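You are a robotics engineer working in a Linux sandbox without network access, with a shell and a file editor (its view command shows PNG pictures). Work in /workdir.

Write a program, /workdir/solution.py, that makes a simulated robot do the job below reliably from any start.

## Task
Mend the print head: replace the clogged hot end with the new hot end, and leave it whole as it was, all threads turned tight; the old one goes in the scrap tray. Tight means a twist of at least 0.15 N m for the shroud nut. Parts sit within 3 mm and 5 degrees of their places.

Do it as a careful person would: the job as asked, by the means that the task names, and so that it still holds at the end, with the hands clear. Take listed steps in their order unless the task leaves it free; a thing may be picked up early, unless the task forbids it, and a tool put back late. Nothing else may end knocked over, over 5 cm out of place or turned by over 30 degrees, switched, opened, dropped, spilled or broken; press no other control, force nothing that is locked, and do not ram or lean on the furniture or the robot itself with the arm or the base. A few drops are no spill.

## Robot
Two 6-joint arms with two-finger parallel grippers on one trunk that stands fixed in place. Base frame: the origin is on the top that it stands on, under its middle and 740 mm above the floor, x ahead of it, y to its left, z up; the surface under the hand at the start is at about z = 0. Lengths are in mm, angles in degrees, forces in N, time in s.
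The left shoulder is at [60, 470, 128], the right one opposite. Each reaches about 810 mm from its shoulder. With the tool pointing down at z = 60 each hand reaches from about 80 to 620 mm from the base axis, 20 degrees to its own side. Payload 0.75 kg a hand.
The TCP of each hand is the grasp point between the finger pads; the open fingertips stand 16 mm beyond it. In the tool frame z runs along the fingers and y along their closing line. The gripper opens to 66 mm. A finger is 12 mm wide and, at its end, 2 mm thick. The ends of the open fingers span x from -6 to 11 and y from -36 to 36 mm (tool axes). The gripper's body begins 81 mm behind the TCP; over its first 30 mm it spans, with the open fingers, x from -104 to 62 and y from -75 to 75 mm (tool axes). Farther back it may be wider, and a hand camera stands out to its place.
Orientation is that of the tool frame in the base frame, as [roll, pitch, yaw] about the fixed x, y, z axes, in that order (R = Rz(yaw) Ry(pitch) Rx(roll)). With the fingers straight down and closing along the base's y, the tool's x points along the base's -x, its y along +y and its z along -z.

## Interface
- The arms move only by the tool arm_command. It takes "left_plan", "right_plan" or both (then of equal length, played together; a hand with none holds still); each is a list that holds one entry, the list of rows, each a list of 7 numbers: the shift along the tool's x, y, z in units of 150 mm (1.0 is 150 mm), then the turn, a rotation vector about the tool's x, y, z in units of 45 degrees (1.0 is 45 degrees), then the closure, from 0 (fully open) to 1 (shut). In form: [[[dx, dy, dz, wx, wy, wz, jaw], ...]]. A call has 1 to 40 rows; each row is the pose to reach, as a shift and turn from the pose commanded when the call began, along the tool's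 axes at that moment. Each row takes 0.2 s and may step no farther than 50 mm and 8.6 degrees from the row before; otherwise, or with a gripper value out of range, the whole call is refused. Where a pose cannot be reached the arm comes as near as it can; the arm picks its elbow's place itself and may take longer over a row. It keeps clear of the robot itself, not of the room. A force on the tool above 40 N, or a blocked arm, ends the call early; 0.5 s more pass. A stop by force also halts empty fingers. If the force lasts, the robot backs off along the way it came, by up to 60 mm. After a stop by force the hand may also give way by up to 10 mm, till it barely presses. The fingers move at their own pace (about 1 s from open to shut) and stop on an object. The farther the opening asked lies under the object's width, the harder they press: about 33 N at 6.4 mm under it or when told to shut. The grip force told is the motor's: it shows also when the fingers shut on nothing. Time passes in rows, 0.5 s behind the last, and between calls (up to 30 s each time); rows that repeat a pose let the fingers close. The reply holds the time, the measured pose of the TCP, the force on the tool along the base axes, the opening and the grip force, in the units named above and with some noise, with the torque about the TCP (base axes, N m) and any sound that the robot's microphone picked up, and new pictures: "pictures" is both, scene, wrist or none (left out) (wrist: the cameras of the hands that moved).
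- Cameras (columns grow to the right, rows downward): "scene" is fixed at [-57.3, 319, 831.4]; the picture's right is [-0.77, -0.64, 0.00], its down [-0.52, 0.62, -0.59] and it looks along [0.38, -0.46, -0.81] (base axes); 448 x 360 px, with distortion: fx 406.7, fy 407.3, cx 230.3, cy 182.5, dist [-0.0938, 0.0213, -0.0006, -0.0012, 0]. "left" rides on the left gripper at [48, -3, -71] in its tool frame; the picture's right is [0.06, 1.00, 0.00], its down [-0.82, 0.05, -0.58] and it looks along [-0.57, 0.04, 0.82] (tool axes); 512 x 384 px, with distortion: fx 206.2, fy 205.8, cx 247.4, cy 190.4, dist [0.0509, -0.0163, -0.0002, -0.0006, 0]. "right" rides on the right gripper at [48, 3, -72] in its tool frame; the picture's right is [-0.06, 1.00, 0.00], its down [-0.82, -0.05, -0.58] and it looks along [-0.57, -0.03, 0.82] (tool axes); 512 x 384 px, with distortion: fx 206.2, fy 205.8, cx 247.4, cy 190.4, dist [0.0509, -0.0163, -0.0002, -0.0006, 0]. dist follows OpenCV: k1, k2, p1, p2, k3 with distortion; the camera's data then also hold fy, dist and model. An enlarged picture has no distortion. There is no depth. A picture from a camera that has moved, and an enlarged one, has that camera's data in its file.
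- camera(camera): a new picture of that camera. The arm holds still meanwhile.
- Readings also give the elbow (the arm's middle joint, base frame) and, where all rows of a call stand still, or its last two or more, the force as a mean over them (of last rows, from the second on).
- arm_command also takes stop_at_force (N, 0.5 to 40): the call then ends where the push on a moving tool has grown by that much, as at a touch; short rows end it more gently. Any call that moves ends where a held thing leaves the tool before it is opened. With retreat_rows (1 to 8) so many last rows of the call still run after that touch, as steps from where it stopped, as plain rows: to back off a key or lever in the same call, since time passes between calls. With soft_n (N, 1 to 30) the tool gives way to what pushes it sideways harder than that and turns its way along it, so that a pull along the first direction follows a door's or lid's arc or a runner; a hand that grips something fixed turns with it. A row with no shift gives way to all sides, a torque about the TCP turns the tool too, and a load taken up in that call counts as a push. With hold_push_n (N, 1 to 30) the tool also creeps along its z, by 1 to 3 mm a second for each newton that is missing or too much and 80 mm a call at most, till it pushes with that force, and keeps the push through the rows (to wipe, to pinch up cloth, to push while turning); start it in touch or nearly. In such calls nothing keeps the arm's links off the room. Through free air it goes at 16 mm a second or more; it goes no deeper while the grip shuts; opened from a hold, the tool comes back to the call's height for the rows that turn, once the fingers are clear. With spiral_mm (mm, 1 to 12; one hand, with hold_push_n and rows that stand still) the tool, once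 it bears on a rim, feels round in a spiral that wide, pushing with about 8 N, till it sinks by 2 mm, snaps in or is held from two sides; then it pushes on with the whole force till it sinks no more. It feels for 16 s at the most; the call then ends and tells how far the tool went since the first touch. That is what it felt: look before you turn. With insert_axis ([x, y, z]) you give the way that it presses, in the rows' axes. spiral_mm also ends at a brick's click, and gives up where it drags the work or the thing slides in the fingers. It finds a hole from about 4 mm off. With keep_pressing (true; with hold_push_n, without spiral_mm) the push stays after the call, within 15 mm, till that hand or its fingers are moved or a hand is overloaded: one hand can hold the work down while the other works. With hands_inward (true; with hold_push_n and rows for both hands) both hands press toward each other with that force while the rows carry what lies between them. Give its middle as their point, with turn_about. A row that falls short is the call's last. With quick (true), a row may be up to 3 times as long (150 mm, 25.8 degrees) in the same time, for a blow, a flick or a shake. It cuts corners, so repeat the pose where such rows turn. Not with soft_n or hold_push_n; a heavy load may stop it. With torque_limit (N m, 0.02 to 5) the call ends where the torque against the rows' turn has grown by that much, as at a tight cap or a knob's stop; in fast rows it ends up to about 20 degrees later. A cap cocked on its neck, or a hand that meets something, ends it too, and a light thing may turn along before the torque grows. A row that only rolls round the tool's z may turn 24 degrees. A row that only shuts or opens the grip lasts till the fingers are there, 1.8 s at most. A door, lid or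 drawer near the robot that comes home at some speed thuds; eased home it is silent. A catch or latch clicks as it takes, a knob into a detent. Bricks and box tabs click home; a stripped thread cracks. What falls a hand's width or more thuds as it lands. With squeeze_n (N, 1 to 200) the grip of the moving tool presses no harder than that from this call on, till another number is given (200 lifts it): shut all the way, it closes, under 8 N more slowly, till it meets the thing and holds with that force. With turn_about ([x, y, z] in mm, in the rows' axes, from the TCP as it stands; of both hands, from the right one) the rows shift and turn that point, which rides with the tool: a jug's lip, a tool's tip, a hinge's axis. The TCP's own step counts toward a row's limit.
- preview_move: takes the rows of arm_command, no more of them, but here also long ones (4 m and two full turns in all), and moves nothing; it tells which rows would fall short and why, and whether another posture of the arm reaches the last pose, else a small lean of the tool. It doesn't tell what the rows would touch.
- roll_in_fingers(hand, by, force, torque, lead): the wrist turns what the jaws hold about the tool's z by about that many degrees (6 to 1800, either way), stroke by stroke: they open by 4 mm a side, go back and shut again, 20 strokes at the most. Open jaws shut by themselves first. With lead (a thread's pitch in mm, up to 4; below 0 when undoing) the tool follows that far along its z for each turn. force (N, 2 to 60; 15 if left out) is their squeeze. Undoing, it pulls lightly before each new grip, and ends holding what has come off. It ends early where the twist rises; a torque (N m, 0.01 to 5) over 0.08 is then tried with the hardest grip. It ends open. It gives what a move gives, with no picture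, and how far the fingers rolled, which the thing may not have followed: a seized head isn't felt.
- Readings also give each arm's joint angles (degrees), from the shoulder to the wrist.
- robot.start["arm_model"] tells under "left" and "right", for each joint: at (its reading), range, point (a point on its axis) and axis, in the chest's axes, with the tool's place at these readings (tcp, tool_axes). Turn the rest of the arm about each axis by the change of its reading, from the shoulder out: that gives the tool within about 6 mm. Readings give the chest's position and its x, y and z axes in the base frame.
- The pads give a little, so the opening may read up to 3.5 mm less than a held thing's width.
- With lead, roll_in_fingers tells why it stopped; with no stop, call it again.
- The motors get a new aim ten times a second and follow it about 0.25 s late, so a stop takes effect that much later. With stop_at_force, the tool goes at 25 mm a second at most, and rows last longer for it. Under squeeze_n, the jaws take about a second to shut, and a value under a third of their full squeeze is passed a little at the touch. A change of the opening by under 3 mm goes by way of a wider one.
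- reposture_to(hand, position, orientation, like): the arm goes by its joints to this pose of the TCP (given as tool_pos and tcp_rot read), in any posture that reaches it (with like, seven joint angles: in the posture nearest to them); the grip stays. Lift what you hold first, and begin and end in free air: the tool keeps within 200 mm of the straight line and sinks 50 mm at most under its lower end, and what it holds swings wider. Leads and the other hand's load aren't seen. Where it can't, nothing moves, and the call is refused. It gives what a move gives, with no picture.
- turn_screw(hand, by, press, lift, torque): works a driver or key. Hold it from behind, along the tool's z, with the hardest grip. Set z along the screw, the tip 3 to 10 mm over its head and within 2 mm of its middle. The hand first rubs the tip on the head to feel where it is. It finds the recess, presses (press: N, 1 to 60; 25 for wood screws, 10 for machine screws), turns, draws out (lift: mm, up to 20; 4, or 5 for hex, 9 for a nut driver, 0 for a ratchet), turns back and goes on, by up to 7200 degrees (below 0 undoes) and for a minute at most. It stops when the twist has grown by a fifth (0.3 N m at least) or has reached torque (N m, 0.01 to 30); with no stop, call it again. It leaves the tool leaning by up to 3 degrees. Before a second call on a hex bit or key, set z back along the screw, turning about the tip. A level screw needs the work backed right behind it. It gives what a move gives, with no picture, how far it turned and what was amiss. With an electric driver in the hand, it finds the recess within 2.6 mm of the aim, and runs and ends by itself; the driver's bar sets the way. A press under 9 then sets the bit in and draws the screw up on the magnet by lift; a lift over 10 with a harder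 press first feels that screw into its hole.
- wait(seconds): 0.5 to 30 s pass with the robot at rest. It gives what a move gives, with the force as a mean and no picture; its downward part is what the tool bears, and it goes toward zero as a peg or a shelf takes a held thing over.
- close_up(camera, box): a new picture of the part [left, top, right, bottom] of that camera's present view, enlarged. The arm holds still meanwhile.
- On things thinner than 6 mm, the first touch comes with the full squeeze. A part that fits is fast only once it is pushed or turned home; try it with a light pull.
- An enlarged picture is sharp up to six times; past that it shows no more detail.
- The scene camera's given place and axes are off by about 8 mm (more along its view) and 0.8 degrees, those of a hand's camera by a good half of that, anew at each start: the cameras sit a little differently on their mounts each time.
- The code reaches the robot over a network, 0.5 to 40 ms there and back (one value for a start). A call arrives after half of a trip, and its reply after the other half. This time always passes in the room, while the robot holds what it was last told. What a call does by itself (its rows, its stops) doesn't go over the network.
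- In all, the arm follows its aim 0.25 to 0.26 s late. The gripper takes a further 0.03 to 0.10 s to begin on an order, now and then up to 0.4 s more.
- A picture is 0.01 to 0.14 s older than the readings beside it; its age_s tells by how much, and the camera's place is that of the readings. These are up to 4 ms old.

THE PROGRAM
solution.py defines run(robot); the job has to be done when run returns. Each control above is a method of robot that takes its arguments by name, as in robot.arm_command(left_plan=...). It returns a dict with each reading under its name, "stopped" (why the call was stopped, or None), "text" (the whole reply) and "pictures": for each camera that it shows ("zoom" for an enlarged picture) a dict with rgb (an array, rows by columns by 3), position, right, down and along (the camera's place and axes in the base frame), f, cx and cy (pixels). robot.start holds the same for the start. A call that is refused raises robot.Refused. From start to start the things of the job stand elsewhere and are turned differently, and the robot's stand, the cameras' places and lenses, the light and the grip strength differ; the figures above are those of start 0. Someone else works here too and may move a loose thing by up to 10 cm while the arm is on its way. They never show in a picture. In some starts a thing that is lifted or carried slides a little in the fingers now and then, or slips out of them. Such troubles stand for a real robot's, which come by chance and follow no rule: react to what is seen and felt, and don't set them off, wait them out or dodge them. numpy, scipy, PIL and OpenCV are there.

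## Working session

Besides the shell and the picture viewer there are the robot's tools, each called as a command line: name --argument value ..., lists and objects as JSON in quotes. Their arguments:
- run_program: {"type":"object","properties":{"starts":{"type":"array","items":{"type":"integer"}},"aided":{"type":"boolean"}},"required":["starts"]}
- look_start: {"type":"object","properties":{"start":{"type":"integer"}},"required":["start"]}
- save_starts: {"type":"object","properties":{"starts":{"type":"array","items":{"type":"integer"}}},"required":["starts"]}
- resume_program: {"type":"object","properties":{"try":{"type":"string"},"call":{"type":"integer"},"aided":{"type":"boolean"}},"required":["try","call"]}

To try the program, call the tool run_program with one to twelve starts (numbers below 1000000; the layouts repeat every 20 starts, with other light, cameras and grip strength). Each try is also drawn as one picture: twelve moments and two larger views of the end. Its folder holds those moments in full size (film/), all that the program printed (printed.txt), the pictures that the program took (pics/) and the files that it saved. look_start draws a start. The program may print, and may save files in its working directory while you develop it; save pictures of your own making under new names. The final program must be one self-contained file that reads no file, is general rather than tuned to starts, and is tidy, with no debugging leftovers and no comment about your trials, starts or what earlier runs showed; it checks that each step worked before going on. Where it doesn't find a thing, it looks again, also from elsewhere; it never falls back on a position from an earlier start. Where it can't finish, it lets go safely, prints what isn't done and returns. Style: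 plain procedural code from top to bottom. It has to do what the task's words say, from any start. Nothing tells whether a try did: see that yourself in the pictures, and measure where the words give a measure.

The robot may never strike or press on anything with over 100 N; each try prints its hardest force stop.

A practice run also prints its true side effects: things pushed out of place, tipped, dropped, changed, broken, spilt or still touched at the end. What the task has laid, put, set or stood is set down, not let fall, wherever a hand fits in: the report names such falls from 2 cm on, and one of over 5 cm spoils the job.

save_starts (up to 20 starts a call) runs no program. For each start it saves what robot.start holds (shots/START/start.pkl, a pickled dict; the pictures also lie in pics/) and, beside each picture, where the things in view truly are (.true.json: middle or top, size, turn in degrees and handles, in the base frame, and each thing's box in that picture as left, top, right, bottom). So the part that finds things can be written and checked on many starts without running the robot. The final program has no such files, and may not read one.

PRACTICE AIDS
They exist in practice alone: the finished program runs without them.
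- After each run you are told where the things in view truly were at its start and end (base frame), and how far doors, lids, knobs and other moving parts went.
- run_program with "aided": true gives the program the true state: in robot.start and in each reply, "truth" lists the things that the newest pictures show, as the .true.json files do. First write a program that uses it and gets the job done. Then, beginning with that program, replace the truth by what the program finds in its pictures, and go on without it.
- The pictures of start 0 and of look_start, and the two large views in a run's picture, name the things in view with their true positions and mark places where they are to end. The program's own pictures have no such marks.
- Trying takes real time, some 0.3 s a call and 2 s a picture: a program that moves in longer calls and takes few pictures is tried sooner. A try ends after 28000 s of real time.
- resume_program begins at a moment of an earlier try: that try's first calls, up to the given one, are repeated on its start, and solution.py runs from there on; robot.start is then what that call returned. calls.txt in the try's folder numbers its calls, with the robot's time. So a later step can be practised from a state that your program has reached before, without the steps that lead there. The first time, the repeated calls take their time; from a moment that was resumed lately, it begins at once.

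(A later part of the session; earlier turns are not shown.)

```bash
cd /workdir && cat src/f_way.py; cat src/b_model.py
```

```text
# ---------------------------------------------------------------- finding room

EASY_STRETCH = 0.94
TRUNK_ROOM = 175.0
HAND_OUTLINE = [(x, y * s, z) for x, y in ((-104, 25), (-30, 75), (30, 75), (62, 22))
                for s in SIDES for z in (-81, -111)]


def facing_down(x, y, z, yaw=0.0):
    return pose((x, y, z), (0, 0, yaw)) @ POINTING_DOWN


def drawn_back(T, distance):
    return T @ pose((0, 0, -distance))


def side_of(arm):
    return np.sign(arm["points"][0, 1])


def resting_pose(arm):
    return facing_down(210, 370 * side_of(arm), 200)


def far_edge(job):
    """How far ahead the hands may turn freely; the leaflet stands behind the print head."""
    head = job["things"]["head"]
    return max(TRUNK_ROOM, head["at"][0, 3] + 10) if head["on"] else np.inf


def hand_points(opening):
    shape = fingers(opening)
    corners = shape["corners"].reshape(-1, 2, 4, 3)
    between = np.linspace(corners[:, 0], corners[:, 1], 5).reshape(-1, 3)
    return np.vstack([shape["samples"][::8, 0], between, HAND_OUTLINE])


def strain(arm, T):
    """The arm's stretch while it handles a thing at this pose."""
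    return stretch(arm, facing_down(*(T[:3, 3] + (0, 0, 40))))


def nearest_arm(job, *poses):
    return min(job["arms"].values(), key=lambda arm: max(strain(arm, T) for T in poses))


def crampedness(job, T):
    """Grows where the hand at this pose nears the trunk, a shoulder or the leaflet, which leans away."""
    outline = apply(T, HAND_OUTLINE + [(x, y, -220) for x, y in ring(40, count=4)])
    hull = cv2.convexHull(outline[:, :2].astype(np.float32))
    posts = [((0, 0), 30)] + [(arm["points"][0, :2], 80) for arm in job["arms"].values()]
    gap = min(-cv2.pointPolygonTest(hull, middle, True) - radius for middle, radius in posts)
    return max(0, 32 - gap) + 6 * max(0, -gap) + max(0, (outline @ (1, 0, -0.4)).max() - far_edge(job) - 58)


def failures(job, T):
    """How often the present step has gone wrong near this tool pose."""
    return sum((apart(T, other) < (50, 25)).all() for other in job["tried"])


def awkwardness(job, arm, T):
    """Grows where a tool pose is cramped or nears the arm's limits."""
    q = solve(arm, within_reach(arm, T), arm["q"])
    distance, angle = apart(T, forward(arm, q)[0])
    limits = distance + angle / 4 + max(0, abs(wrap(q[5])) - 162) + max(0, 12 - q[4])
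    from_trunk = norm(np.linspace(arm["points"][1], wrist_at(arm, T), 30)[:, :2]).min()
    return (crampedness(job, T) + 20 * limits + 0.02 * abs(wrap(q[5]) - arm["q"][5])
            + max(0, abs(q[3]) - 45) + 2 * max(0, 25 - q[4]) + 10 * max(0, 100 - from_trunk))


def grip_of(part, way):
    """The tool's pose in the part's frame."""
    return facing_down(0, 0, part["tips"] + 16, way) @ pose((-part["ahead"], 0, 0))


def grips_well(part):
    """Whether the fingers hold the part near enough to one of its proper grips to put it in."""
    grip = inv(part["at"])
    ways = [yaw_of(grip @ POINTING_DOWN)] if part["threaded"] else part["ways"]
    errors = [inv(grip_of(part, way)) @ grip for way in ways]
    return any(norm(turn_of(error)) < 12 and (np.abs(apply(error, (0, 0, 16)) - (0, 0, 15)) < (4, 3, 3.5)).all()
               for error in errors)


def righted(part, grip, points):
    """The part's most upright pose on the table that keeps the hand's points above it, and the work that is left.

    With a finger on its underside it is stood on an end if it can be; from there the next grip rights it.
    """
    on_end = abs(grip[2, 1]) > 0.7 and len(part["stands"]) > 0
    footing = min(part["stands"] if on_end else [np.eye(4)] + part["flips"],
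                  key=lambda footing: tilt_of(POINTING_DOWN @ inv(grip) @ footing))
    T = POINTING_DOWN @ inv(grip) @ footing
    for angle in np.linspace(min(tilt_of(T), 58), 0, 20):
        tipped = levelled(T, (0, 0, 0), angle) @ inv(footing)
        tipped = pose(-np.r_[tipped[:2, 3], apply(tipped, part["shape"]["corners"])[:, 2].min()]) @ tipped
        if (apply(tipped @ grip, points)[:, 2] > np.where(points[:, 2] > -20, -4, 2)).all():
            break
    left_over = tilt_of(T) - angle
    return tipped, 90 + 3 * left_over if on_end else left_over


def leaning_grips(part):
    """Grips round the part's middle from all sides, also with the pads a little aside or less deep."""
    return [roll @ pose(part["middle"], (0, 0, way)) @ pose(turn=(0, lean, 0)) @ facing_down(ahead, 0, 16 - depth)
            for roll in [np.eye(4)] + part["rolls"] for way in part["ways"] for lean in range(0, 360, 9)
            for ahead, depth in ((3, 4), (0, 3), (6, 3), (3, 0))]


def best_grip(job, arm, part, later):
    """The handiest grip that leaves the fingers room and hasn't just failed; it may lean where the part lies badly."""
    here, points, heights = place_of(job, part), hand_points(part["gap"]), relief(job, part, 2)

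    def trouble(T):
        if part["on"] == "head":
            return 0
        sunk = max(0, 1 - height_over(heights, apply(T, points)).min())
        return 25 * sunk + 0.3 * (180 - tilt_of(T)) + crampedness(job, T) + 40 * failures(job, T)

    grips = [grip_of(part, way) for way in part["ways"]]
    costs = [10.0 * (k > 0 and not part["threaded"]) + trouble(here @ grip) for k, grip in enumerate(grips)]
    if part["on"] == "astray" or min(costs) > 60:
        for grip in leaning_grips(part):
            if tilt_of(here @ grip) > 124:
                grips.append(grip)
                costs.append(30 + trouble(here @ grip) + righted(part, grip, points)[1]
                             + 0.2 * (180 - tilt_of(grip)) + 8 * (apply(inv(grip), part["middle"])[2] - 8))
    return grips[min(np.argsort(costs)[:60],
                     key=lambda k: costs[k] + sum(awkwardness(job, arm, T @ grips[k]) for T in [here, *later]))]


def free_spot(job, arm, part, takers):
    """A pose on the bare table for the held part, near the head and within the takers' reach."""
    grip, head, points = inv(part["at"]), job["things"]["head"]["at"], hand_points(part["gap"])
    lying = righted(part, grip, points)[0]
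    points = np.vstack([part["shape"]["samples"][::8, 0], apply(grip, points)])
    places = [pose((x, y, 0)) for x in np.arange(100, far_edge(job), 15) for y in np.arange(-300, 301, 15)]
    strains = np.array([max(strain(taker, T) for taker in takers) for T in places])
    costs = [norm(T[:3, 3] - apply(head, (-28, 0, 0))) + 4 * max(0, TRUNK_ROOM - norm(T[:2, 3])) for T in places]
    costs += 500 * np.maximum(strains, 0.7) + 3000 * (np.maximum(strains, 0.9) + (strains > EASY_STRETCH - 0.01))
    yaws = np.arange(-135, 181, 45)
    turns = [pose(turn=(0, 0, yaw_of(place_of(job, part) @ inv(lying)) + yaw)) @ lying for yaw in yaws]
    spots = np.array([T @ turn for T in places for turn in turns])
    costs = np.add.outer(costs, 0.25 * np.abs(yaws)).ravel()
    points = np.array([apply(T, points) for T in spots])
    points[..., 2] = np.maximum(points[..., 2] - 5, 0)
    for margin, cost in ((6, 3000), (13, 300), (21, 60), (30, 40)):
        costs += cost * (height_over(relief(job, part, margin), points).min(1) < 0)

    def trouble(T):
        return awkwardness(job, arm, T) + 4 * crampedness(job, drawn_back(T, 34)) + 200 * failures(job, T)

    return spots[min(np.argsort(costs)[:200], key=lambda k: costs[k] + trouble(spots[k] @ grip))]


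def go_over(job, arm, target):
    """Goes up, across and down to a tool pose, clear of all that stands on the table."""
    start = hand(arm)
    stops = [start.copy(), start.copy(), target.copy(), target.copy()]
    if abs(wrap(solve(arm, within_reach(arm, target), arm["q"])[5]) - arm["q"][5]) > 30:
        for T in stops[1:3]:
            T[0, 3] = np.clip(T[0, 3], TRUNK_ROOM, far_edge(job))
    lean = 180 - min(tilt_of(start), tilt_of(target))
    route = np.vstack([np.linspace(a[:3, 3], b[:3, 3], 30) for a, b in zip(stops, stops[1:])]) * (1, 1, 0)
    top = max(10, -height_over(relief(job, arm, int(70 + 2 * lean)), route).min())
    loads = [apply(part["at"], part["shape"]["corners"]) for part in things_on(job, arm["name"])]
    hanging = max(T[2, 3] - apply(T, np.vstack(loads + [(0, 0, 16)]))[:, 2].min() for T in stops)
    for T in stops:
        T[2, 3] = max(T[2, 3], top + hanging + 16 + lean / 3)
    move(arm, *stops, target, pace=22 if loads else 34)


def travel(job, arm, target):
    """Sends the other hand out of the way first."""
    for other in job["arms"].values():
        if other is not arm and norm(hand(other)[:2, 3] - resting_pose(other)[:2, 3]) > 60:
            go_over(job, other, resting_pose(other))
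    go_over(job, arm, target)
    settle(arm, within_reach(arm, target), within=6)


def confirmed(job, arm, thing):
    """Whether a thing is seen in the same place from a step aside, as its picture on the leaflet would not be."""
    first = place_of(job, thing)
    move(arm, pose((0, 30 * side_of(arm), 25)) @ hand(arm))
    seen, _ = sight_at(job, arm, thing, [3, 3, 3, 2, 2, 4])
    if seen is None or norm(apply(seen, thing["middle"]) - apply(first, thing["middle"])) > 8:
        thing.update(at=first, on=None)
    return thing["on"] is not None


def find(job, thing):
    """Looks for a thing from near its last place, then with the scene camera, then from all round."""
    def look_from(arm, lookouts):
        for x, y, z, yaw in lookouts:
            arm["gap"] = arm["gap"] if things_on(job, arm["name"]) else FULL_OPENING
            travel(job, arm, facing_down(np.clip(x, TRUNK_ROOM, far_edge(job)), y, z, yaw * side_of(arm)))
            thing.update(at=place_of(job, thing), on=None)
            if sight(job, arm, thing) and confirmed(job, arm, thing):
                return True
        return False

    def look_closely():
        place = place_of(job, thing)
        arm, (x, y) = nearest_arm(job, place), place[:2, 3]
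        yaws = (0, -90, -180)[::-1 if x < TRUNK_ROOM - 40 else 1]
        if thing["name"] == "tray":
            return look_from(arm, [(x, y + aside, 240, yaw) for yaw in yaws[::2] for aside in (110, -110)])
        return look_from(arm, [(x, y, 170, yaw) for yaw in yaws])

    if thing["at"][:3, 3].any() and look_closely():
        return
    arm = nearest_arm(job, thing["at"])
    travel(job, arm, resting_pose(arm))
    seen, _ = search(job, "scene", thing)
    if seen is not None:
        thing["at"] = thing["from afar"] = seen
        if look_closely():
            return
    for arm in job["arms"].values():
        lookouts = [(x, 130 * side_of(arm), 290, yaw) for x, yaw in ((200, 0), (250, 80), (250, -90), (300, -180))]
        if look_from(arm, lookouts) and look_closely():
            return
    raise Lost("the %s is nowhere to be seen" % thing["name"])


# ---------------------------------------------------------------- the things of the job

# Paints, as log(red / green), log(blue / green) and log brightness. The table is beige.
BEIGE, STEEL, GREY, BLACK, TEAL, ORANGE, YELLOW, BLUE, RED, PURPLE = range(10)
PAINTS = np.array([(0.14, -0.24, 5.1), (0.09, -0.07, 5.1), (0.08, -0.06, 4.9), (0.08, -0.10, 3.9), (-0.65, -0.10, 4.6),
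                   (0.60, -0.60, 4.8), (0.23, -0.88, 4.7), (-0.40, 0.45, 4.5), (1.15, -0.22, 3.9), (0.48, 0.58, 4.6)])
COLOUR_SPREAD = np.array([0.04, 0.04, 0.25])
LIT_TABLE_RGB = np.array([204, 181, 140])

# The head's frame lies on the table midway between the two studs, x from the nozzle to the neck.
# A part's frame has the same axes and lies in its underside, below where it is gripped.
SIDES = (1, -1)
STUD_Y, THREAD_PITCH, THREAD_LENGTH = 29.0, 0.8, 5.0

# The parts have some play on the fixture, so its own edges weigh more than theirs.
FIXTURE = body(
    box(STEEL, -103.5, 33.6, -61.5, 61.5, 9.05, 9.15, weight=4, spacing=3),
    box(GREY, -90.5, 22.2, -42.2, 42.2, 15.9, 16, weight=4, spacing=3),
    *[prism(BLACK, ring(1.75, x, 53.1 * s, 12), 13.04, 13.06, weight=4, spacing=1)
      for x in (-93.25, 23.1) for s in SIDES],
    *[box(GREY, -6.9, 6.9, 22.2 * s, 35.8 * s, 18, 34.9, weight=1.6, spacing=3) for s in SIDES],
    *[box(GREY, x - 4.1, x + 4.1, 11.6 * s, 19.9 * s, 18, 40.5, weight=1.6, spacing=3)
      for x in (-44.1, -12.1) for s in SIDES],
    *[prism(GREY, ring(2.55, 0, STUD_Y * s, 12), 35, 68.5, weight=1.2, spacing=3) for s in SIDES])

NUT = body(
    prism(ORANGE, ring(10.49 + 0.47 * np.cos(np.arange(48) * np.pi / 3), count=48), 4.2, 13.67),
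    prism(ORANGE, ring(6.94), 0.1, 4.3),
    prism(ORANGE, ring(2.9, count=12), 0, 0.02),
    prism(YELLOW, ring(4.42), 14, 14.02))

SHROUD = body(
    box(TEAL, -35.15, -23, -26, 26, 14, 17.15),
    box(TEAL, -34.6, -32.4, -23, 23, 4, 16),
    box(TEAL, 15, 32, -37, 37, 13.1, 16.8),
    *[box(TEAL, -34.6, 12.7, 26 * s, 23.6 * s, 0, 16) for s in SIDES],
    *[box(TEAL, -35.15, 15.5, 26 * s, 17 * s, 14, 17.15) for s in SIDES],
    *[box(TEAL, -19 + 6.85 * k, -16 + 6.85 * k, -18, 18, 14, 17.15, spacing=4) for k in range(5)])

FAN = body(box(BLACK, -20, 20, -20, 20, 0, 10), prism(STEEL, ring(7.75), 10, 10.02))

CLAMP = body(
    box(YELLOW, -7, 7, -37, 37, 0, 15.9),
    *[prism(YELLOW, ring(3.2, 0, STUD_Y * s, 12), z, z + 0.02) for z in (-0.08, 15.96) for s in SIDES])


def scrap_tray():
    def outline(inset, z):
        x, y, cut = 55 - inset, 75.1 - inset, 5 - 0.58 * inset
        return [(a * s, b * s, z) for s in SIDES for a, b in ((x, cut - y), (x, y - cut), (x - cut, y), (cut - x, y))]

    def wall(k, inset, z):
        outer, inner = outline(inset, z), outline(inset + 2.3, z)
        return [outer[k - 1], outer[k], inner[k], inner[k - 1]]

    return body(loft(PURPLE, outline(2.9, 0.1), outline(2.9, 4), weight=0),
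                *[loft(PURPLE, wall(k, 1.9, 0), wall(k, 0, 24), spacing=5) for k in range(8)])


def hot_end(block):
    return body(
        *[box(RED, -18.05 + 3.45 * k, -16.5 + 3.45 * k, -11, 11, 0.1, 21.9, weight=0.3 if k % 10 else 1, spacing=4)
          for k in range(11)],
        rod(RED, -17.8, 36.1, 5.75, 11), rod(RED, 36.1, 42.1, 9.8, 11), rod(BLACK, 42.1, 46.1, 3.8, 11),
        box(block, -45.55, -24.5, -9.55, 9.55, 0.5, 21.5), rod(YELLOW, -54, -45.55, 2, 11, weight=0))


def fingers(opening):
    """Both fingers in the tool's frame."""
    def section(side, z, x0, x1, inner, outer):
        return [(x, side * (opening / 2 + y), z) for x, y in ((x0, inner), (x1, inner), (x1, outer), (x0, outer))]

    solids = []
    for side in SIDES:
        tip, middle = section(side, 16, -1.46, 8.61, -0.08, 1.5), section(side, -14, -11.97, 14.29, 2.9, 15.7)
        solids += [loft(BLACK, tip, middle, spacing=0.7),
                   loft(BLACK, middle, section(side, -50, -25, 23, 6, 36), weight=0, spacing=50)]
    return body(*solids)


# keys: the paints that give a thing away; middle, area: of the patch that the first one shows.
# period: the turn after which it looks the same; flips: turns about a level axis that make no difference.
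# near_misses: poses that its edges fit almost as well.
# home: its place in the head; lead_in: where (x, z) it is lined up on the way there.
# stands: frames that are upright while it stands on an end.
# ways: the hand's turns that grip it; rolls: turns that show it other sides of about the same width.
# tips, ahead: where the fingertips and the TCP then are; width, gap: the opening on it and round it.
def nut(side):
    return dict(shape=NUT, keys=[ORANGE], middle=(0, 0, 9), area=380, period=45, threaded=True,
                near_misses=[pose(turn=(0, 0, 15 * s)) for s in SIDES],
                home=pose((0, STUD_Y * side, 55)), lead_in=[(0, 18.5)],
                ways=range(0, 360, 45), tips=4, ahead=0.8, width=22, gap=33)


def end(block, flips):
    quarter, *flips = [turned(np.eye(4), (0, 0, 11), (angle, 0, 0)) for angle in (90, *flips)]
    return dict(shape=hot_end(block), keys=[RED, block], middle=(0, 0, 11), area=1400, period=360, flips=flips,
                near_misses=[pose((3.45 * s, 0, 0)) for s in SIDES],
                home=pose((-28, 0, 18)), lead_in=[(0, 27), (0, 10)],
                ways=(180, 0), rolls=[quarter], tips=8, ahead=2.5, width=22, gap=33)


THINGS = {
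    "head": dict(shape=FIXTURE, keys=[TEAL, ORANGE], middle=(-23, 0, 52), area=3000, period=360,
                 near_misses=[pose((x, y, 0)) for x, y in ring(14, count=6)]),
    "tray": dict(shape=scrap_tray(), keys=[PURPLE], middle=(0, 0, 12), area=18000, period=180),
    "left nut": nut(1),
    "right nut": nut(-1),
    "shroud": dict(shape=SHROUD, keys=[TEAL], middle=(0, 0, 9), area=3200, period=360,
                   near_misses=[pose((3 * s, 0, 0)) for s in SIDES],
                   home=pose((-23, 0, 38)), lead_in=[(0, 22.5)], ways=(180, 0), tips=4, ahead=3.5, width=52, gap=66),
    "fan": dict(shape=FAN, keys=[BLACK], middle=(0, 0, 5), area=1600, period=90,
                home=pose((-28.1, 0, 40.9)), lead_in=[(-2.5, 14), (-0.4, 7)],
                ways=(180, 0), rolls=[pose(turn=(0, 0, 90))], tips=3, ahead=3.5, width=40, gap=54),
    "clamp": dict(shape=CLAMP, keys=[YELLOW], middle=(0, 0, 8), area=1300, period=180,
                  flips=[pose((0, 0, 15.9), (0, 180, 0))],
                  home=pose((0, 0, 35.2)), lead_in=[(0, 38.5)], stands=[pose(turn=(90 * s, 0, 0)) for s in SIDES],
                  ways=(-90, 90), rolls=[pose((-8, 0, 8), (0, 90, 0))], tips=7.5, ahead=3.5, width=14, gap=26),
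    "clogged hot end": end(BLACK, (90, 180, 270)),
    "new hot end": end(BLUE, (180,)),
}
NUTS = ["right nut", "left nut"]
COVERS = ["shroud", "fan", "clamp"]
```

```bash
cd /workdir && cat src/e_see.py; awk '{print $4}' runs/046_start331/calls.txt | sort | uniq -c; grep -n "reposture" runs/046_start331/calls.txt | head -20; grep -n "roll_in" runs/046_start331/calls.txt | head -30; grep -c reposture runs/046_start330/calls.txt
```

```text
# ---------------------------------------------------------------- knowing where things are
# A thing is "on" the table, the head, the tray or a hand, and "at" is its pose there.
# One that has fallen over or onto something is "astray"; while its place is unknown, it is on None.

TABLE_CORNER, TABLE_SIZE = np.array([-100, -480]), np.array([720, 960])
UNSEEN = (None, 0.0)
TIPPED = [pose(turn=(x, y, 0)) for tilt, count in ((20, 6), (42, 8), (66, 8), (90, 8), (135, 8), (180, 1))
          for x, y in ring(tilt, count=count)]


def place_of(job, thing):
    if thing["on"] in job["arms"]:
        return hand(job["arms"][thing["on"]]) @ thing["at"]
    if thing["on"] in job["things"]:
        return job["things"][thing["on"]]["at"] @ thing["at"]
    return thing["at"]


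def things_on(job, holder):
    return [thing for thing in job["things"].values() if thing["on"] == holder]


def pieces(job, thing):
    """The shapes of a thing and of all that sits on it, in its frame."""
    return [(thing["shape"], np.eye(4))] + [(part["shape"], part["at"]) for part in things_on(job, thing["name"])]


def others_than(job, thing):
    return [other for other in job["things"].values()
            if other is not thing and other["on"] not in (None, thing["name"])]


def surroundings(job, thing, view):
    """The other known shapes that the view may show."""
    group = []
    for other in others_than(job, thing):
        pixels = project(view, apply(place_of(job, other), other["shape"]["corners"]))
        if in_picture(view, np.clip(0, pixels.min(0), pixels.max(0))):
            group.append((other["shape"], place_of(job, other)))
    return group


def relief(job, thing, margin):
    """A map, one pixel to the mm, of how high the other things stand within a margin of each place on the table."""
    heights = np.zeros(TABLE_SIZE[::-1], np.float32)
    solids = [apply(place_of(job, other), solid["corners"]) for other in others_than(job, thing)
              if other["on"] not in job["arms"] for solid in other["shape"]["solids"]]
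    for corners in sorted(solids + job["felt"], key=lambda corners: corners[:, 2].max()):
        fill_hull(heights, corners[:, :2] - TABLE_CORNER, corners[:, 2].max(), margin)
    return heights


def height_over(heights, points):
    cells = np.clip(points[..., :2] - TABLE_CORNER, 0, TABLE_SIZE - 1).round().astype(int)
    return points[..., 2] - heights[cells[..., 1], cells[..., 0]]


def white_balance(view):
    """The factors that give the table its usual colour and brightness in this view's camera."""
    pixels = project(view, np.mgrid[60:400:10, -400:401:10, :1].reshape(3, -1).T)
    columns, rows = pixels[in_picture(view, pixels)].round().astype(int).T
    pale = np.isin(paints_of(view)[rows, columns], (BEIGE, STEEL, GREY))
    return LIT_TABLE_RGB / np.median(view["rgb"][rows, columns][pale], 0) if pale.any() else 1


def look(job, camera, points=None, margin=0.0):
    """An undistorted view, enlarged to hold the points and a margin (mm) round them."""
    lens, arm = make_view(job["robot"].start["pictures"][camera]), job["arms"].get(camera)
    balance = white_balance(lens)
    lens["T"] = hand(arm) @ arm["mount"] if arm else job["scene shift"] @ lens["T"]
    size = np.array(lens["rgb"].shape[1::-1], float)
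    low, high = np.zeros(2), size
    if points is not None:
        pixels = project(lens, np.vstack([points + (x, y, 0) for x, y in ring(margin, count=8)]))
        low, high = np.clip(pixels.min(0), 0, size), np.clip(pixels.max(0), 0, size)
    half = size / 2 * np.clip(((high - low) / size).max(), 1 / 6, 1)
    middle = np.clip((low + high) / 2, half, size - half)
    reply = job["robot"].close_up(camera=camera, box=np.r_[middle - half, middle + half].round().tolist())
    view = make_view(reply["pictures"]["zoom"], lens["T"])
    view["rgb"] *= balance
    if arm:
        view["fingers"] = [(fingers(arm["opening"]), inv(arm["mount"]))]
    return view


def calibrate_camera(job, arm):
    """Finds how the camera sits on the hand from the outline of the open fingers against the table."""
    view = look(job, arm["name"], apply(hand(arm), [(0, -40, 5), (0, 40, 5)]), 12)
    light = view["rgb"].max(2)
    view.update(T=arm["mount"], fingers=[], rgb=np.dstack([np.maximum(light, 0.3 * np.percentile(light, 80))] * 3))
    shape = fingers(arm["opening"])
    for guess in [np.eye(4)] + [pose((x, y, 0)) for x, y in ring(6, count=4)]:
        shift, share = fit(view, [(shape, guess)], [], arm["mount"], [4, 4, 4, 0.3, 0.3, 0.4], FAR, creases=False)
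        if share > 0.9:
            arm["mount"] = inv(shift @ guess) @ arm["mount"]
            return True
    return False


def measure(job, view, thing, guess, slack):
    """The thing's pose near a guess and the share of its edges found; UNSEEN unless edges and paints agree."""
    group, others = pieces(job, thing), surroundings(job, thing, view)

    def fitted(start, reaches, doubt=0.0):
        shift, share = fit(view, moved(start, group), others, start @ pose(thing["middle"]), slack, reaches)
        if thing["handled"] and view["fingers"]:  # the wrong side up often fits too, but only sunk into the table
            doubt += 0.03 * max(0, -5 - corners_of(moved(shift @ start, group))[:, 2].min())
        return shift @ start, share - doubt

    best, share = guess, 0.0
    for miss, reaches in [(None, NEAR), (None, FAR)] + [(miss, None) for miss in thing["near_misses"]]:
        close = share > 0.45
        start = guess if miss is None else (best if close else guess) @ miss
        best, share = best_of((best, share), fitted(start, reaches or (NEAR if close else FAR)))
        if share > 0.78:
            break
    if thing["fallen"] and share > 0.55 and thing["on"] not in job["arms"]:
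        best, share = best_of((best, share), *[fitted(best @ roll, NEAR[2:], 0.02) for roll in thing["rolls"]])
    keys = None if thing["name"] == "head" and thing["on"] else thing["keys"]
    if share < 0.6 or keys and likely_poses(view, group, others, keys, [best])[0][0] < 0.55:
        return UNSEEN
    return best, share


def best_of(*measured):
    return max(measured, key=lambda entry: entry[1])


def alike(thing, first, second):
    changes = [inv(first) @ second @ flip for flip in [np.eye(4)] + thing["flips"]]
    return any(tilt_of(T) < 15 and abs(wrap(yaw_of(T), thing["period"])) < 23 for T in changes)


def search(job, camera, thing):
    """Looks through all that a camera shows of the table for the thing and measures it.

    While its place is unknown it may lie any way; otherwise it is taken to be turned about as before.
    """
    wide, group, heights = look(job, camera), pieces(job, thing), relief(job, thing, 0)
    points = np.vstack([thing["shape"]["samples"][::4, 0], (0, 0, 0)])

    def rest(T):
        placed = apply(T, points)
        ray = wide["T"][:3, 3] - placed.mean(0)
        shifts = np.outer(np.arange(72, -1, -3) - placed[:, 2].min(), ray / ray[2])
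        sunk = (height_over(heights, placed + shifts[1:, None]) < -2).mean(1) > 0.03
        return pose(shifts[np.argmax(np.r_[sunk, True])]) @ T

    def guesses(place, tips, period):
        yaws = yaw_of(thing["at"]) + wrap(np.arange(0, period, 15), period)
        return [rest(pose(place, (0, 0, yaw)) @ tip @ inv(pose(thing["middle"]))) for tip in tips for yaw in yaws]

    def measured(view, poses, count, slack):
        ranked = likely_poses(view, group, surroundings(job, thing, view), thing["keys"], poses, rest)
        tried, best = [], UNSEEN
        for overlap, T in ranked:
            if overlap < 0.3 or len(tried) == count or best[1] > 0.9:
                break
            if not any(alike(thing, T, other) for other in tried):
                tried.append(T)
                best = best_of(best, measure(job, view, thing, T, slack))
        return best

    places = patches(wide, surroundings(job, thing, wide), thing["keys"][0], thing["middle"][2], thing["area"])
    for place in [place for place in places if not ((place[:2] - TABLE_CORNER) // TABLE_SIZE).any()][:3]:
        upright = guesses(place, [np.eye(4)], 45 if thing["on"] else thing["period"])
        view = look(job, camera, np.vstack([corners_of(moved(T, group)) for T in upright]), 15)
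        seen, share = measured(view, upright, 3, [8, 8, 8, 3, 3, 8])
        if thing["handled"] and share < 0.88:
            fallen, fallen_share = measured(view, upright + guesses(place, TIPPED, 360), 10, [12] * 6)
            seen, share = best_of((seen, share), (fallen, fallen_share - 0.05))
        if seen is not None:
            return seen, share
    return UNSEEN


def levelled(T, pivot, angle=None):
    """The pose, tipped about a point till it is upright, or by an angle toward that."""
    return turned(T, pivot, unit(np.cross(T[:3, 2], (0, 0, 1))) * (tilt_of(T) if angle is None else angle))


def plainest(thing, seen, former):
    """Of the poses that come to the same, the most upright one; of equally upright ones, the least changed."""
    twins = [seen @ flip @ pose(turn=(0, 0, yaw))
             for flip in [np.eye(4)] + thing["flips"] for yaw in range(0, 360, thing["period"])]
    return min(twins, key=lambda T: tilt_of(T) + 0.2 * apart(former, T)[1])


def seated(part, at):
    """Whether this pose on the head is the part's home; a nut may stand anywhere on its thread."""
    error = inv(part["home"]) @ at
    if part["threaded"]:
        return norm(error[:2, 3]) < 3.5 and error[2, 3] < THREAD_LENGTH + 3.5 and tilt_of(error) < 6
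    return norm(error[:2, 3]) < 2.6 and error[2, 3] < 1.8 and tilt_of(error) < 3.2 and abs(yaw_of(error)) < 4


def note_place(job, thing, seen):
    """Files a thing that lies at this pose as on the head, in the tray, on the table or astray."""
    head, tray = job["things"]["head"], job["things"]["tray"]
    in_tray = (np.abs(apply(inv(tray["at"]) @ seen, thing["shape"]["corners"])) < (56, 76, 34)).all()
    if thing["handled"] and in_tray:
        thing.update(on="tray", at=inv(tray["at"]) @ seen)
    elif "home" in thing and seated(thing, inv(head["at"]) @ seen):
        thing.update(on="head", at=inv(head["at"]) @ seen)
    elif not thing["handled"] or tilt_of(seen) < 6 and abs(seen[2, 3]) < 7:
        thing.update(on="table", at=levelled(seen, apply(seen, thing["middle"])))
    else:
        thing.update(on="astray", at=seen, fallen=True)


def sight_at(job, arm, thing, slack):
    """Measures a thing near where it should be with a hand's camera."""
    expected = place_of(job, thing)
    view = look(job, arm["name"], corners_of(moved(expected, pieces(job, thing))), 12)
    return measure(job, view, thing, expected, slack)


def sight(job, arm, thing):
    """Measures where a thing lies with a hand's camera; what it can't find there becomes unknown."""
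    seen, share = sight_at(job, arm, thing, [3, 3, 3, 1, 1, 8]) if thing["on"] else UNSEEN
    if seen is None or share < 0.8 and thing["on"] != "head":
        thing.update(at=place_of(job, thing), on=None)
        seen, share = best_of((seen, share), search(job, arm["name"], thing))
    if seen is None:
        return False
    seen = plainest(thing, seen, place_of(job, thing))
    thing.update(at=seen, on="astray")
    from_hand = inv(hand(arm)) @ seen
    if "home" in thing and norm(seen[:3, 3] - apply(job["things"]["head"]["at"], thing["home"][:3, 3])) < 25:
        sight_head(job, arm)
    note_place(job, thing, hand(arm) @ from_hand)
    return True


def sight_head(job, arm):
    """Tells from a look at the print head how the hand truly stands."""
    head = job["things"]["head"]
    seen, _ = sight_at(job, arm, head, [3, 3, 3, 1, 1, 2])
    if seen is not None:
        arm["bias"] = solve(arm, head["at"] @ inv(seen) @ hand(arm), arm["q"] + arm["bias"]) - arm["q"]
    return seen is not None


def sight_in_hand(job, arm, part):
    """Measures how a part sits in the fingers, also after it has slid or swung between the pads."""
    expected, T = place_of(job, part), hand(arm)
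    seen, _ = sight_at(job, arm, part, [2, 2, 2, 2, 2, 4])
    if seen is None:
        view = look(job, arm["name"], apply(expected, part["shape"]["corners"]), 20)
        swung = [turned(expected, apply(T, (3, 0, 11)), T[:3, 1] * angle) for angle in range(-72, 73, 12)]
        seen, _ = best_of(*[measure(job, view, part, guess, [6] * 6) for guess in swung])
    if seen is not None:
        part["at"] = inv(T) @ seen
    return seen is not None
   4681 arm_command
    538 close_up
     14 wait
0
```

```bash
cd /workdir && grep -n "wait" runs/046_start331/calls.txt; ls runs/046_start331/pics | head -8; ls runs/046_start331/pics | tail -4; cat runs/046_start331/pics/$(ls runs/046_start331/pics | grep json | sed -n 300p); grep close_up runs/046_start331/calls.txt | awk 'NR%20==0{printf "%d:%s(%ss) ", NR,$1,$2}'; sed -n 1,60p dev/t52.py; tail -5 runs/046_start331/printed.txt
```

```text
303:303 581.9 s wait
355:355 716.3 s wait
444:444 928.0 s wait
448:448 946.0 s wait
519:519 1137.9 s wait
530:530 1163.5 s wait
541:541 1197.3 s wait
738:738 1652.8 s wait
757:757 1685.3 s wait
1714:1714 3292.8 s wait
2239:2239 4174.8 s wait
3500:3500 6304.5 s wait
4806:4806 8492.5 s wait
4825:4825 8524.6 s wait
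000_left.json
000_left.png
000_right.json
000_right.png
000_scene.json
000_scene.png
002_zoom.json
002_zoom.png
986_zoom.json
986_zoom.png
987_zoom.json
987_zoom.png
{"position": [229.3, 69.0, 178.3], "right": [0.4295, 0.903, -0.0031], "down": [0.5441, -0.2562, 0.799], "along": [0.7207, -0.3449, -0.6014], "f": 331.8, "cx": 253.9, "cy": 297.7, "age_s": 0.097}20:33(59.3s) 40:130(274.1s) 60:185(373.6s) 80:263(513.7s) 100:327(645.7s) 120:406(840.7s) 140:463(988.4s) 160:494(1080.5s) 180:601(1303.0s) 200:689(1548.0s) 220:783(1732.0s) 240:1037(2164.1s) 260:1316(2621.1s) 280:1493(2910.0s) 300:1759(3368.3s) 320:2129(3985.6s) 340:2285(4248.7s) 360:2641(4854.3s) 380:3001(5464.1s) 400:3275(5919.8s) 420:3527(6348.5s) 440:3786(6781.9s) 460:4053(7218.4s) 480:4413(7833.9s) 500:4791(8467.0s) 520:4874(8613.3s) # replay the survey's searches of an unlogged run from its pictures
import lib,json
from lib import *
def pic(d,n):
    j=json.load(open(f'{d}/pics/{n:03d}_zoom.json'));j['rgb']=cv2.imread(f'{d}/pics/{n:03d}_zoom.png')[:,:,::-1];return j
class Fake:
    def __init__(s,d,start): s.d=d;s.start=pickle.load(open(f'../shots/{start}/start.pkl','rb'))
    def close_up(s,**k): s.n+=1;return dict(pictures=dict(zoom=pic(s.d,s.n-1)))
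def goto(job,cam,n):
    r=job['robot'];r.n=n
    if cam!='scene':
        a=job['arms'][cam];a['q']=solve(a,make_view(pic(r.d,n))['given']@inv(a.setdefault('m0',a['mount'].copy())),a['q'])
def p6(T): return None if T is None else '%s %s'%(T[:3,3].round(1),turn_of(T).round(1))
if __name__=='__main__':
    job=make_job(Fake('../runs/043_start310',310));th=job['things'];head=th['head']
    for cam,n in(('left',2),('right',5)): goto(job,cam,n);a=job['arms'][cam];print(calibrate_camera(job,a),p6(inv(a['m0'])@a['mount']))
    for name in NUTS+COVERS+['clogged hot end']: th[name].update(on='head',at=th[name]['home'])
    _m=lib.measure
    def m(job,view,thing,guess,slack): r=_m(job,view,thing,guess,slack);print('    ',p6(guess),'->',p6(r[0]),round(r[1],2));return r
    lib.measure=m
    for cam,n in(('scene',7),('left',11),('left',17),('left',21),('right',26),('right',31)):
        goto(job,cam,n);s,sh=search(job,cam,head);print(cam,n,p6(s),round(sh,2))
        if n<12: head['at']=s
        if n==11: head['on']='table'
Setback: the right nut doesn't go in.
Setback: the right nut doesn't go in.
Setback: the right nut doesn't come tight.
Setback: the right nut doesn't come tight.
Not done: tighten the right nut; check the tray.
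```

```bash
cd /workdir && cat > dev/pm2.py <<'E'
import glob,cv2,numpy as np,sys
run,a,b,out=sys.argv[1],int(sys.argv[2]),int(sys.argv[3]),sys.argv[4]
num=lambda f:int(f.split('/')[-1].split('_')[0])
fs=sorted([f for f in glob.glob(f'/workdir/runs/{run}/pics/*.png') if a<=num(f)<=b],key=num)[:48]
ims=[]
for f in fs:
    im=cv2.resize(cv2.imread(f),(200,150),interpolation=cv2.INTER_AREA);cv2.putText(im,f.split('/')[-1][:-9],(2,12),0,0.45,(0,0,255),1);ims.append(im)
ims+=[ims[0]*0]*(-len(ims)%8)
cv2.imwrite(f'/workdir/dev/{out}.png',np.vstack([np.hstack(ims[i:i+8]) for i in range(0,len(ims),8)]))
E
python3 dev/pm2.py 046_start331 286 420 m1; python3 dev/pm2.py 046_start331 2240 2900 m2; python3 dev/pm2.py 046_start331 775 1400 m3
```

```text
(no output)
```

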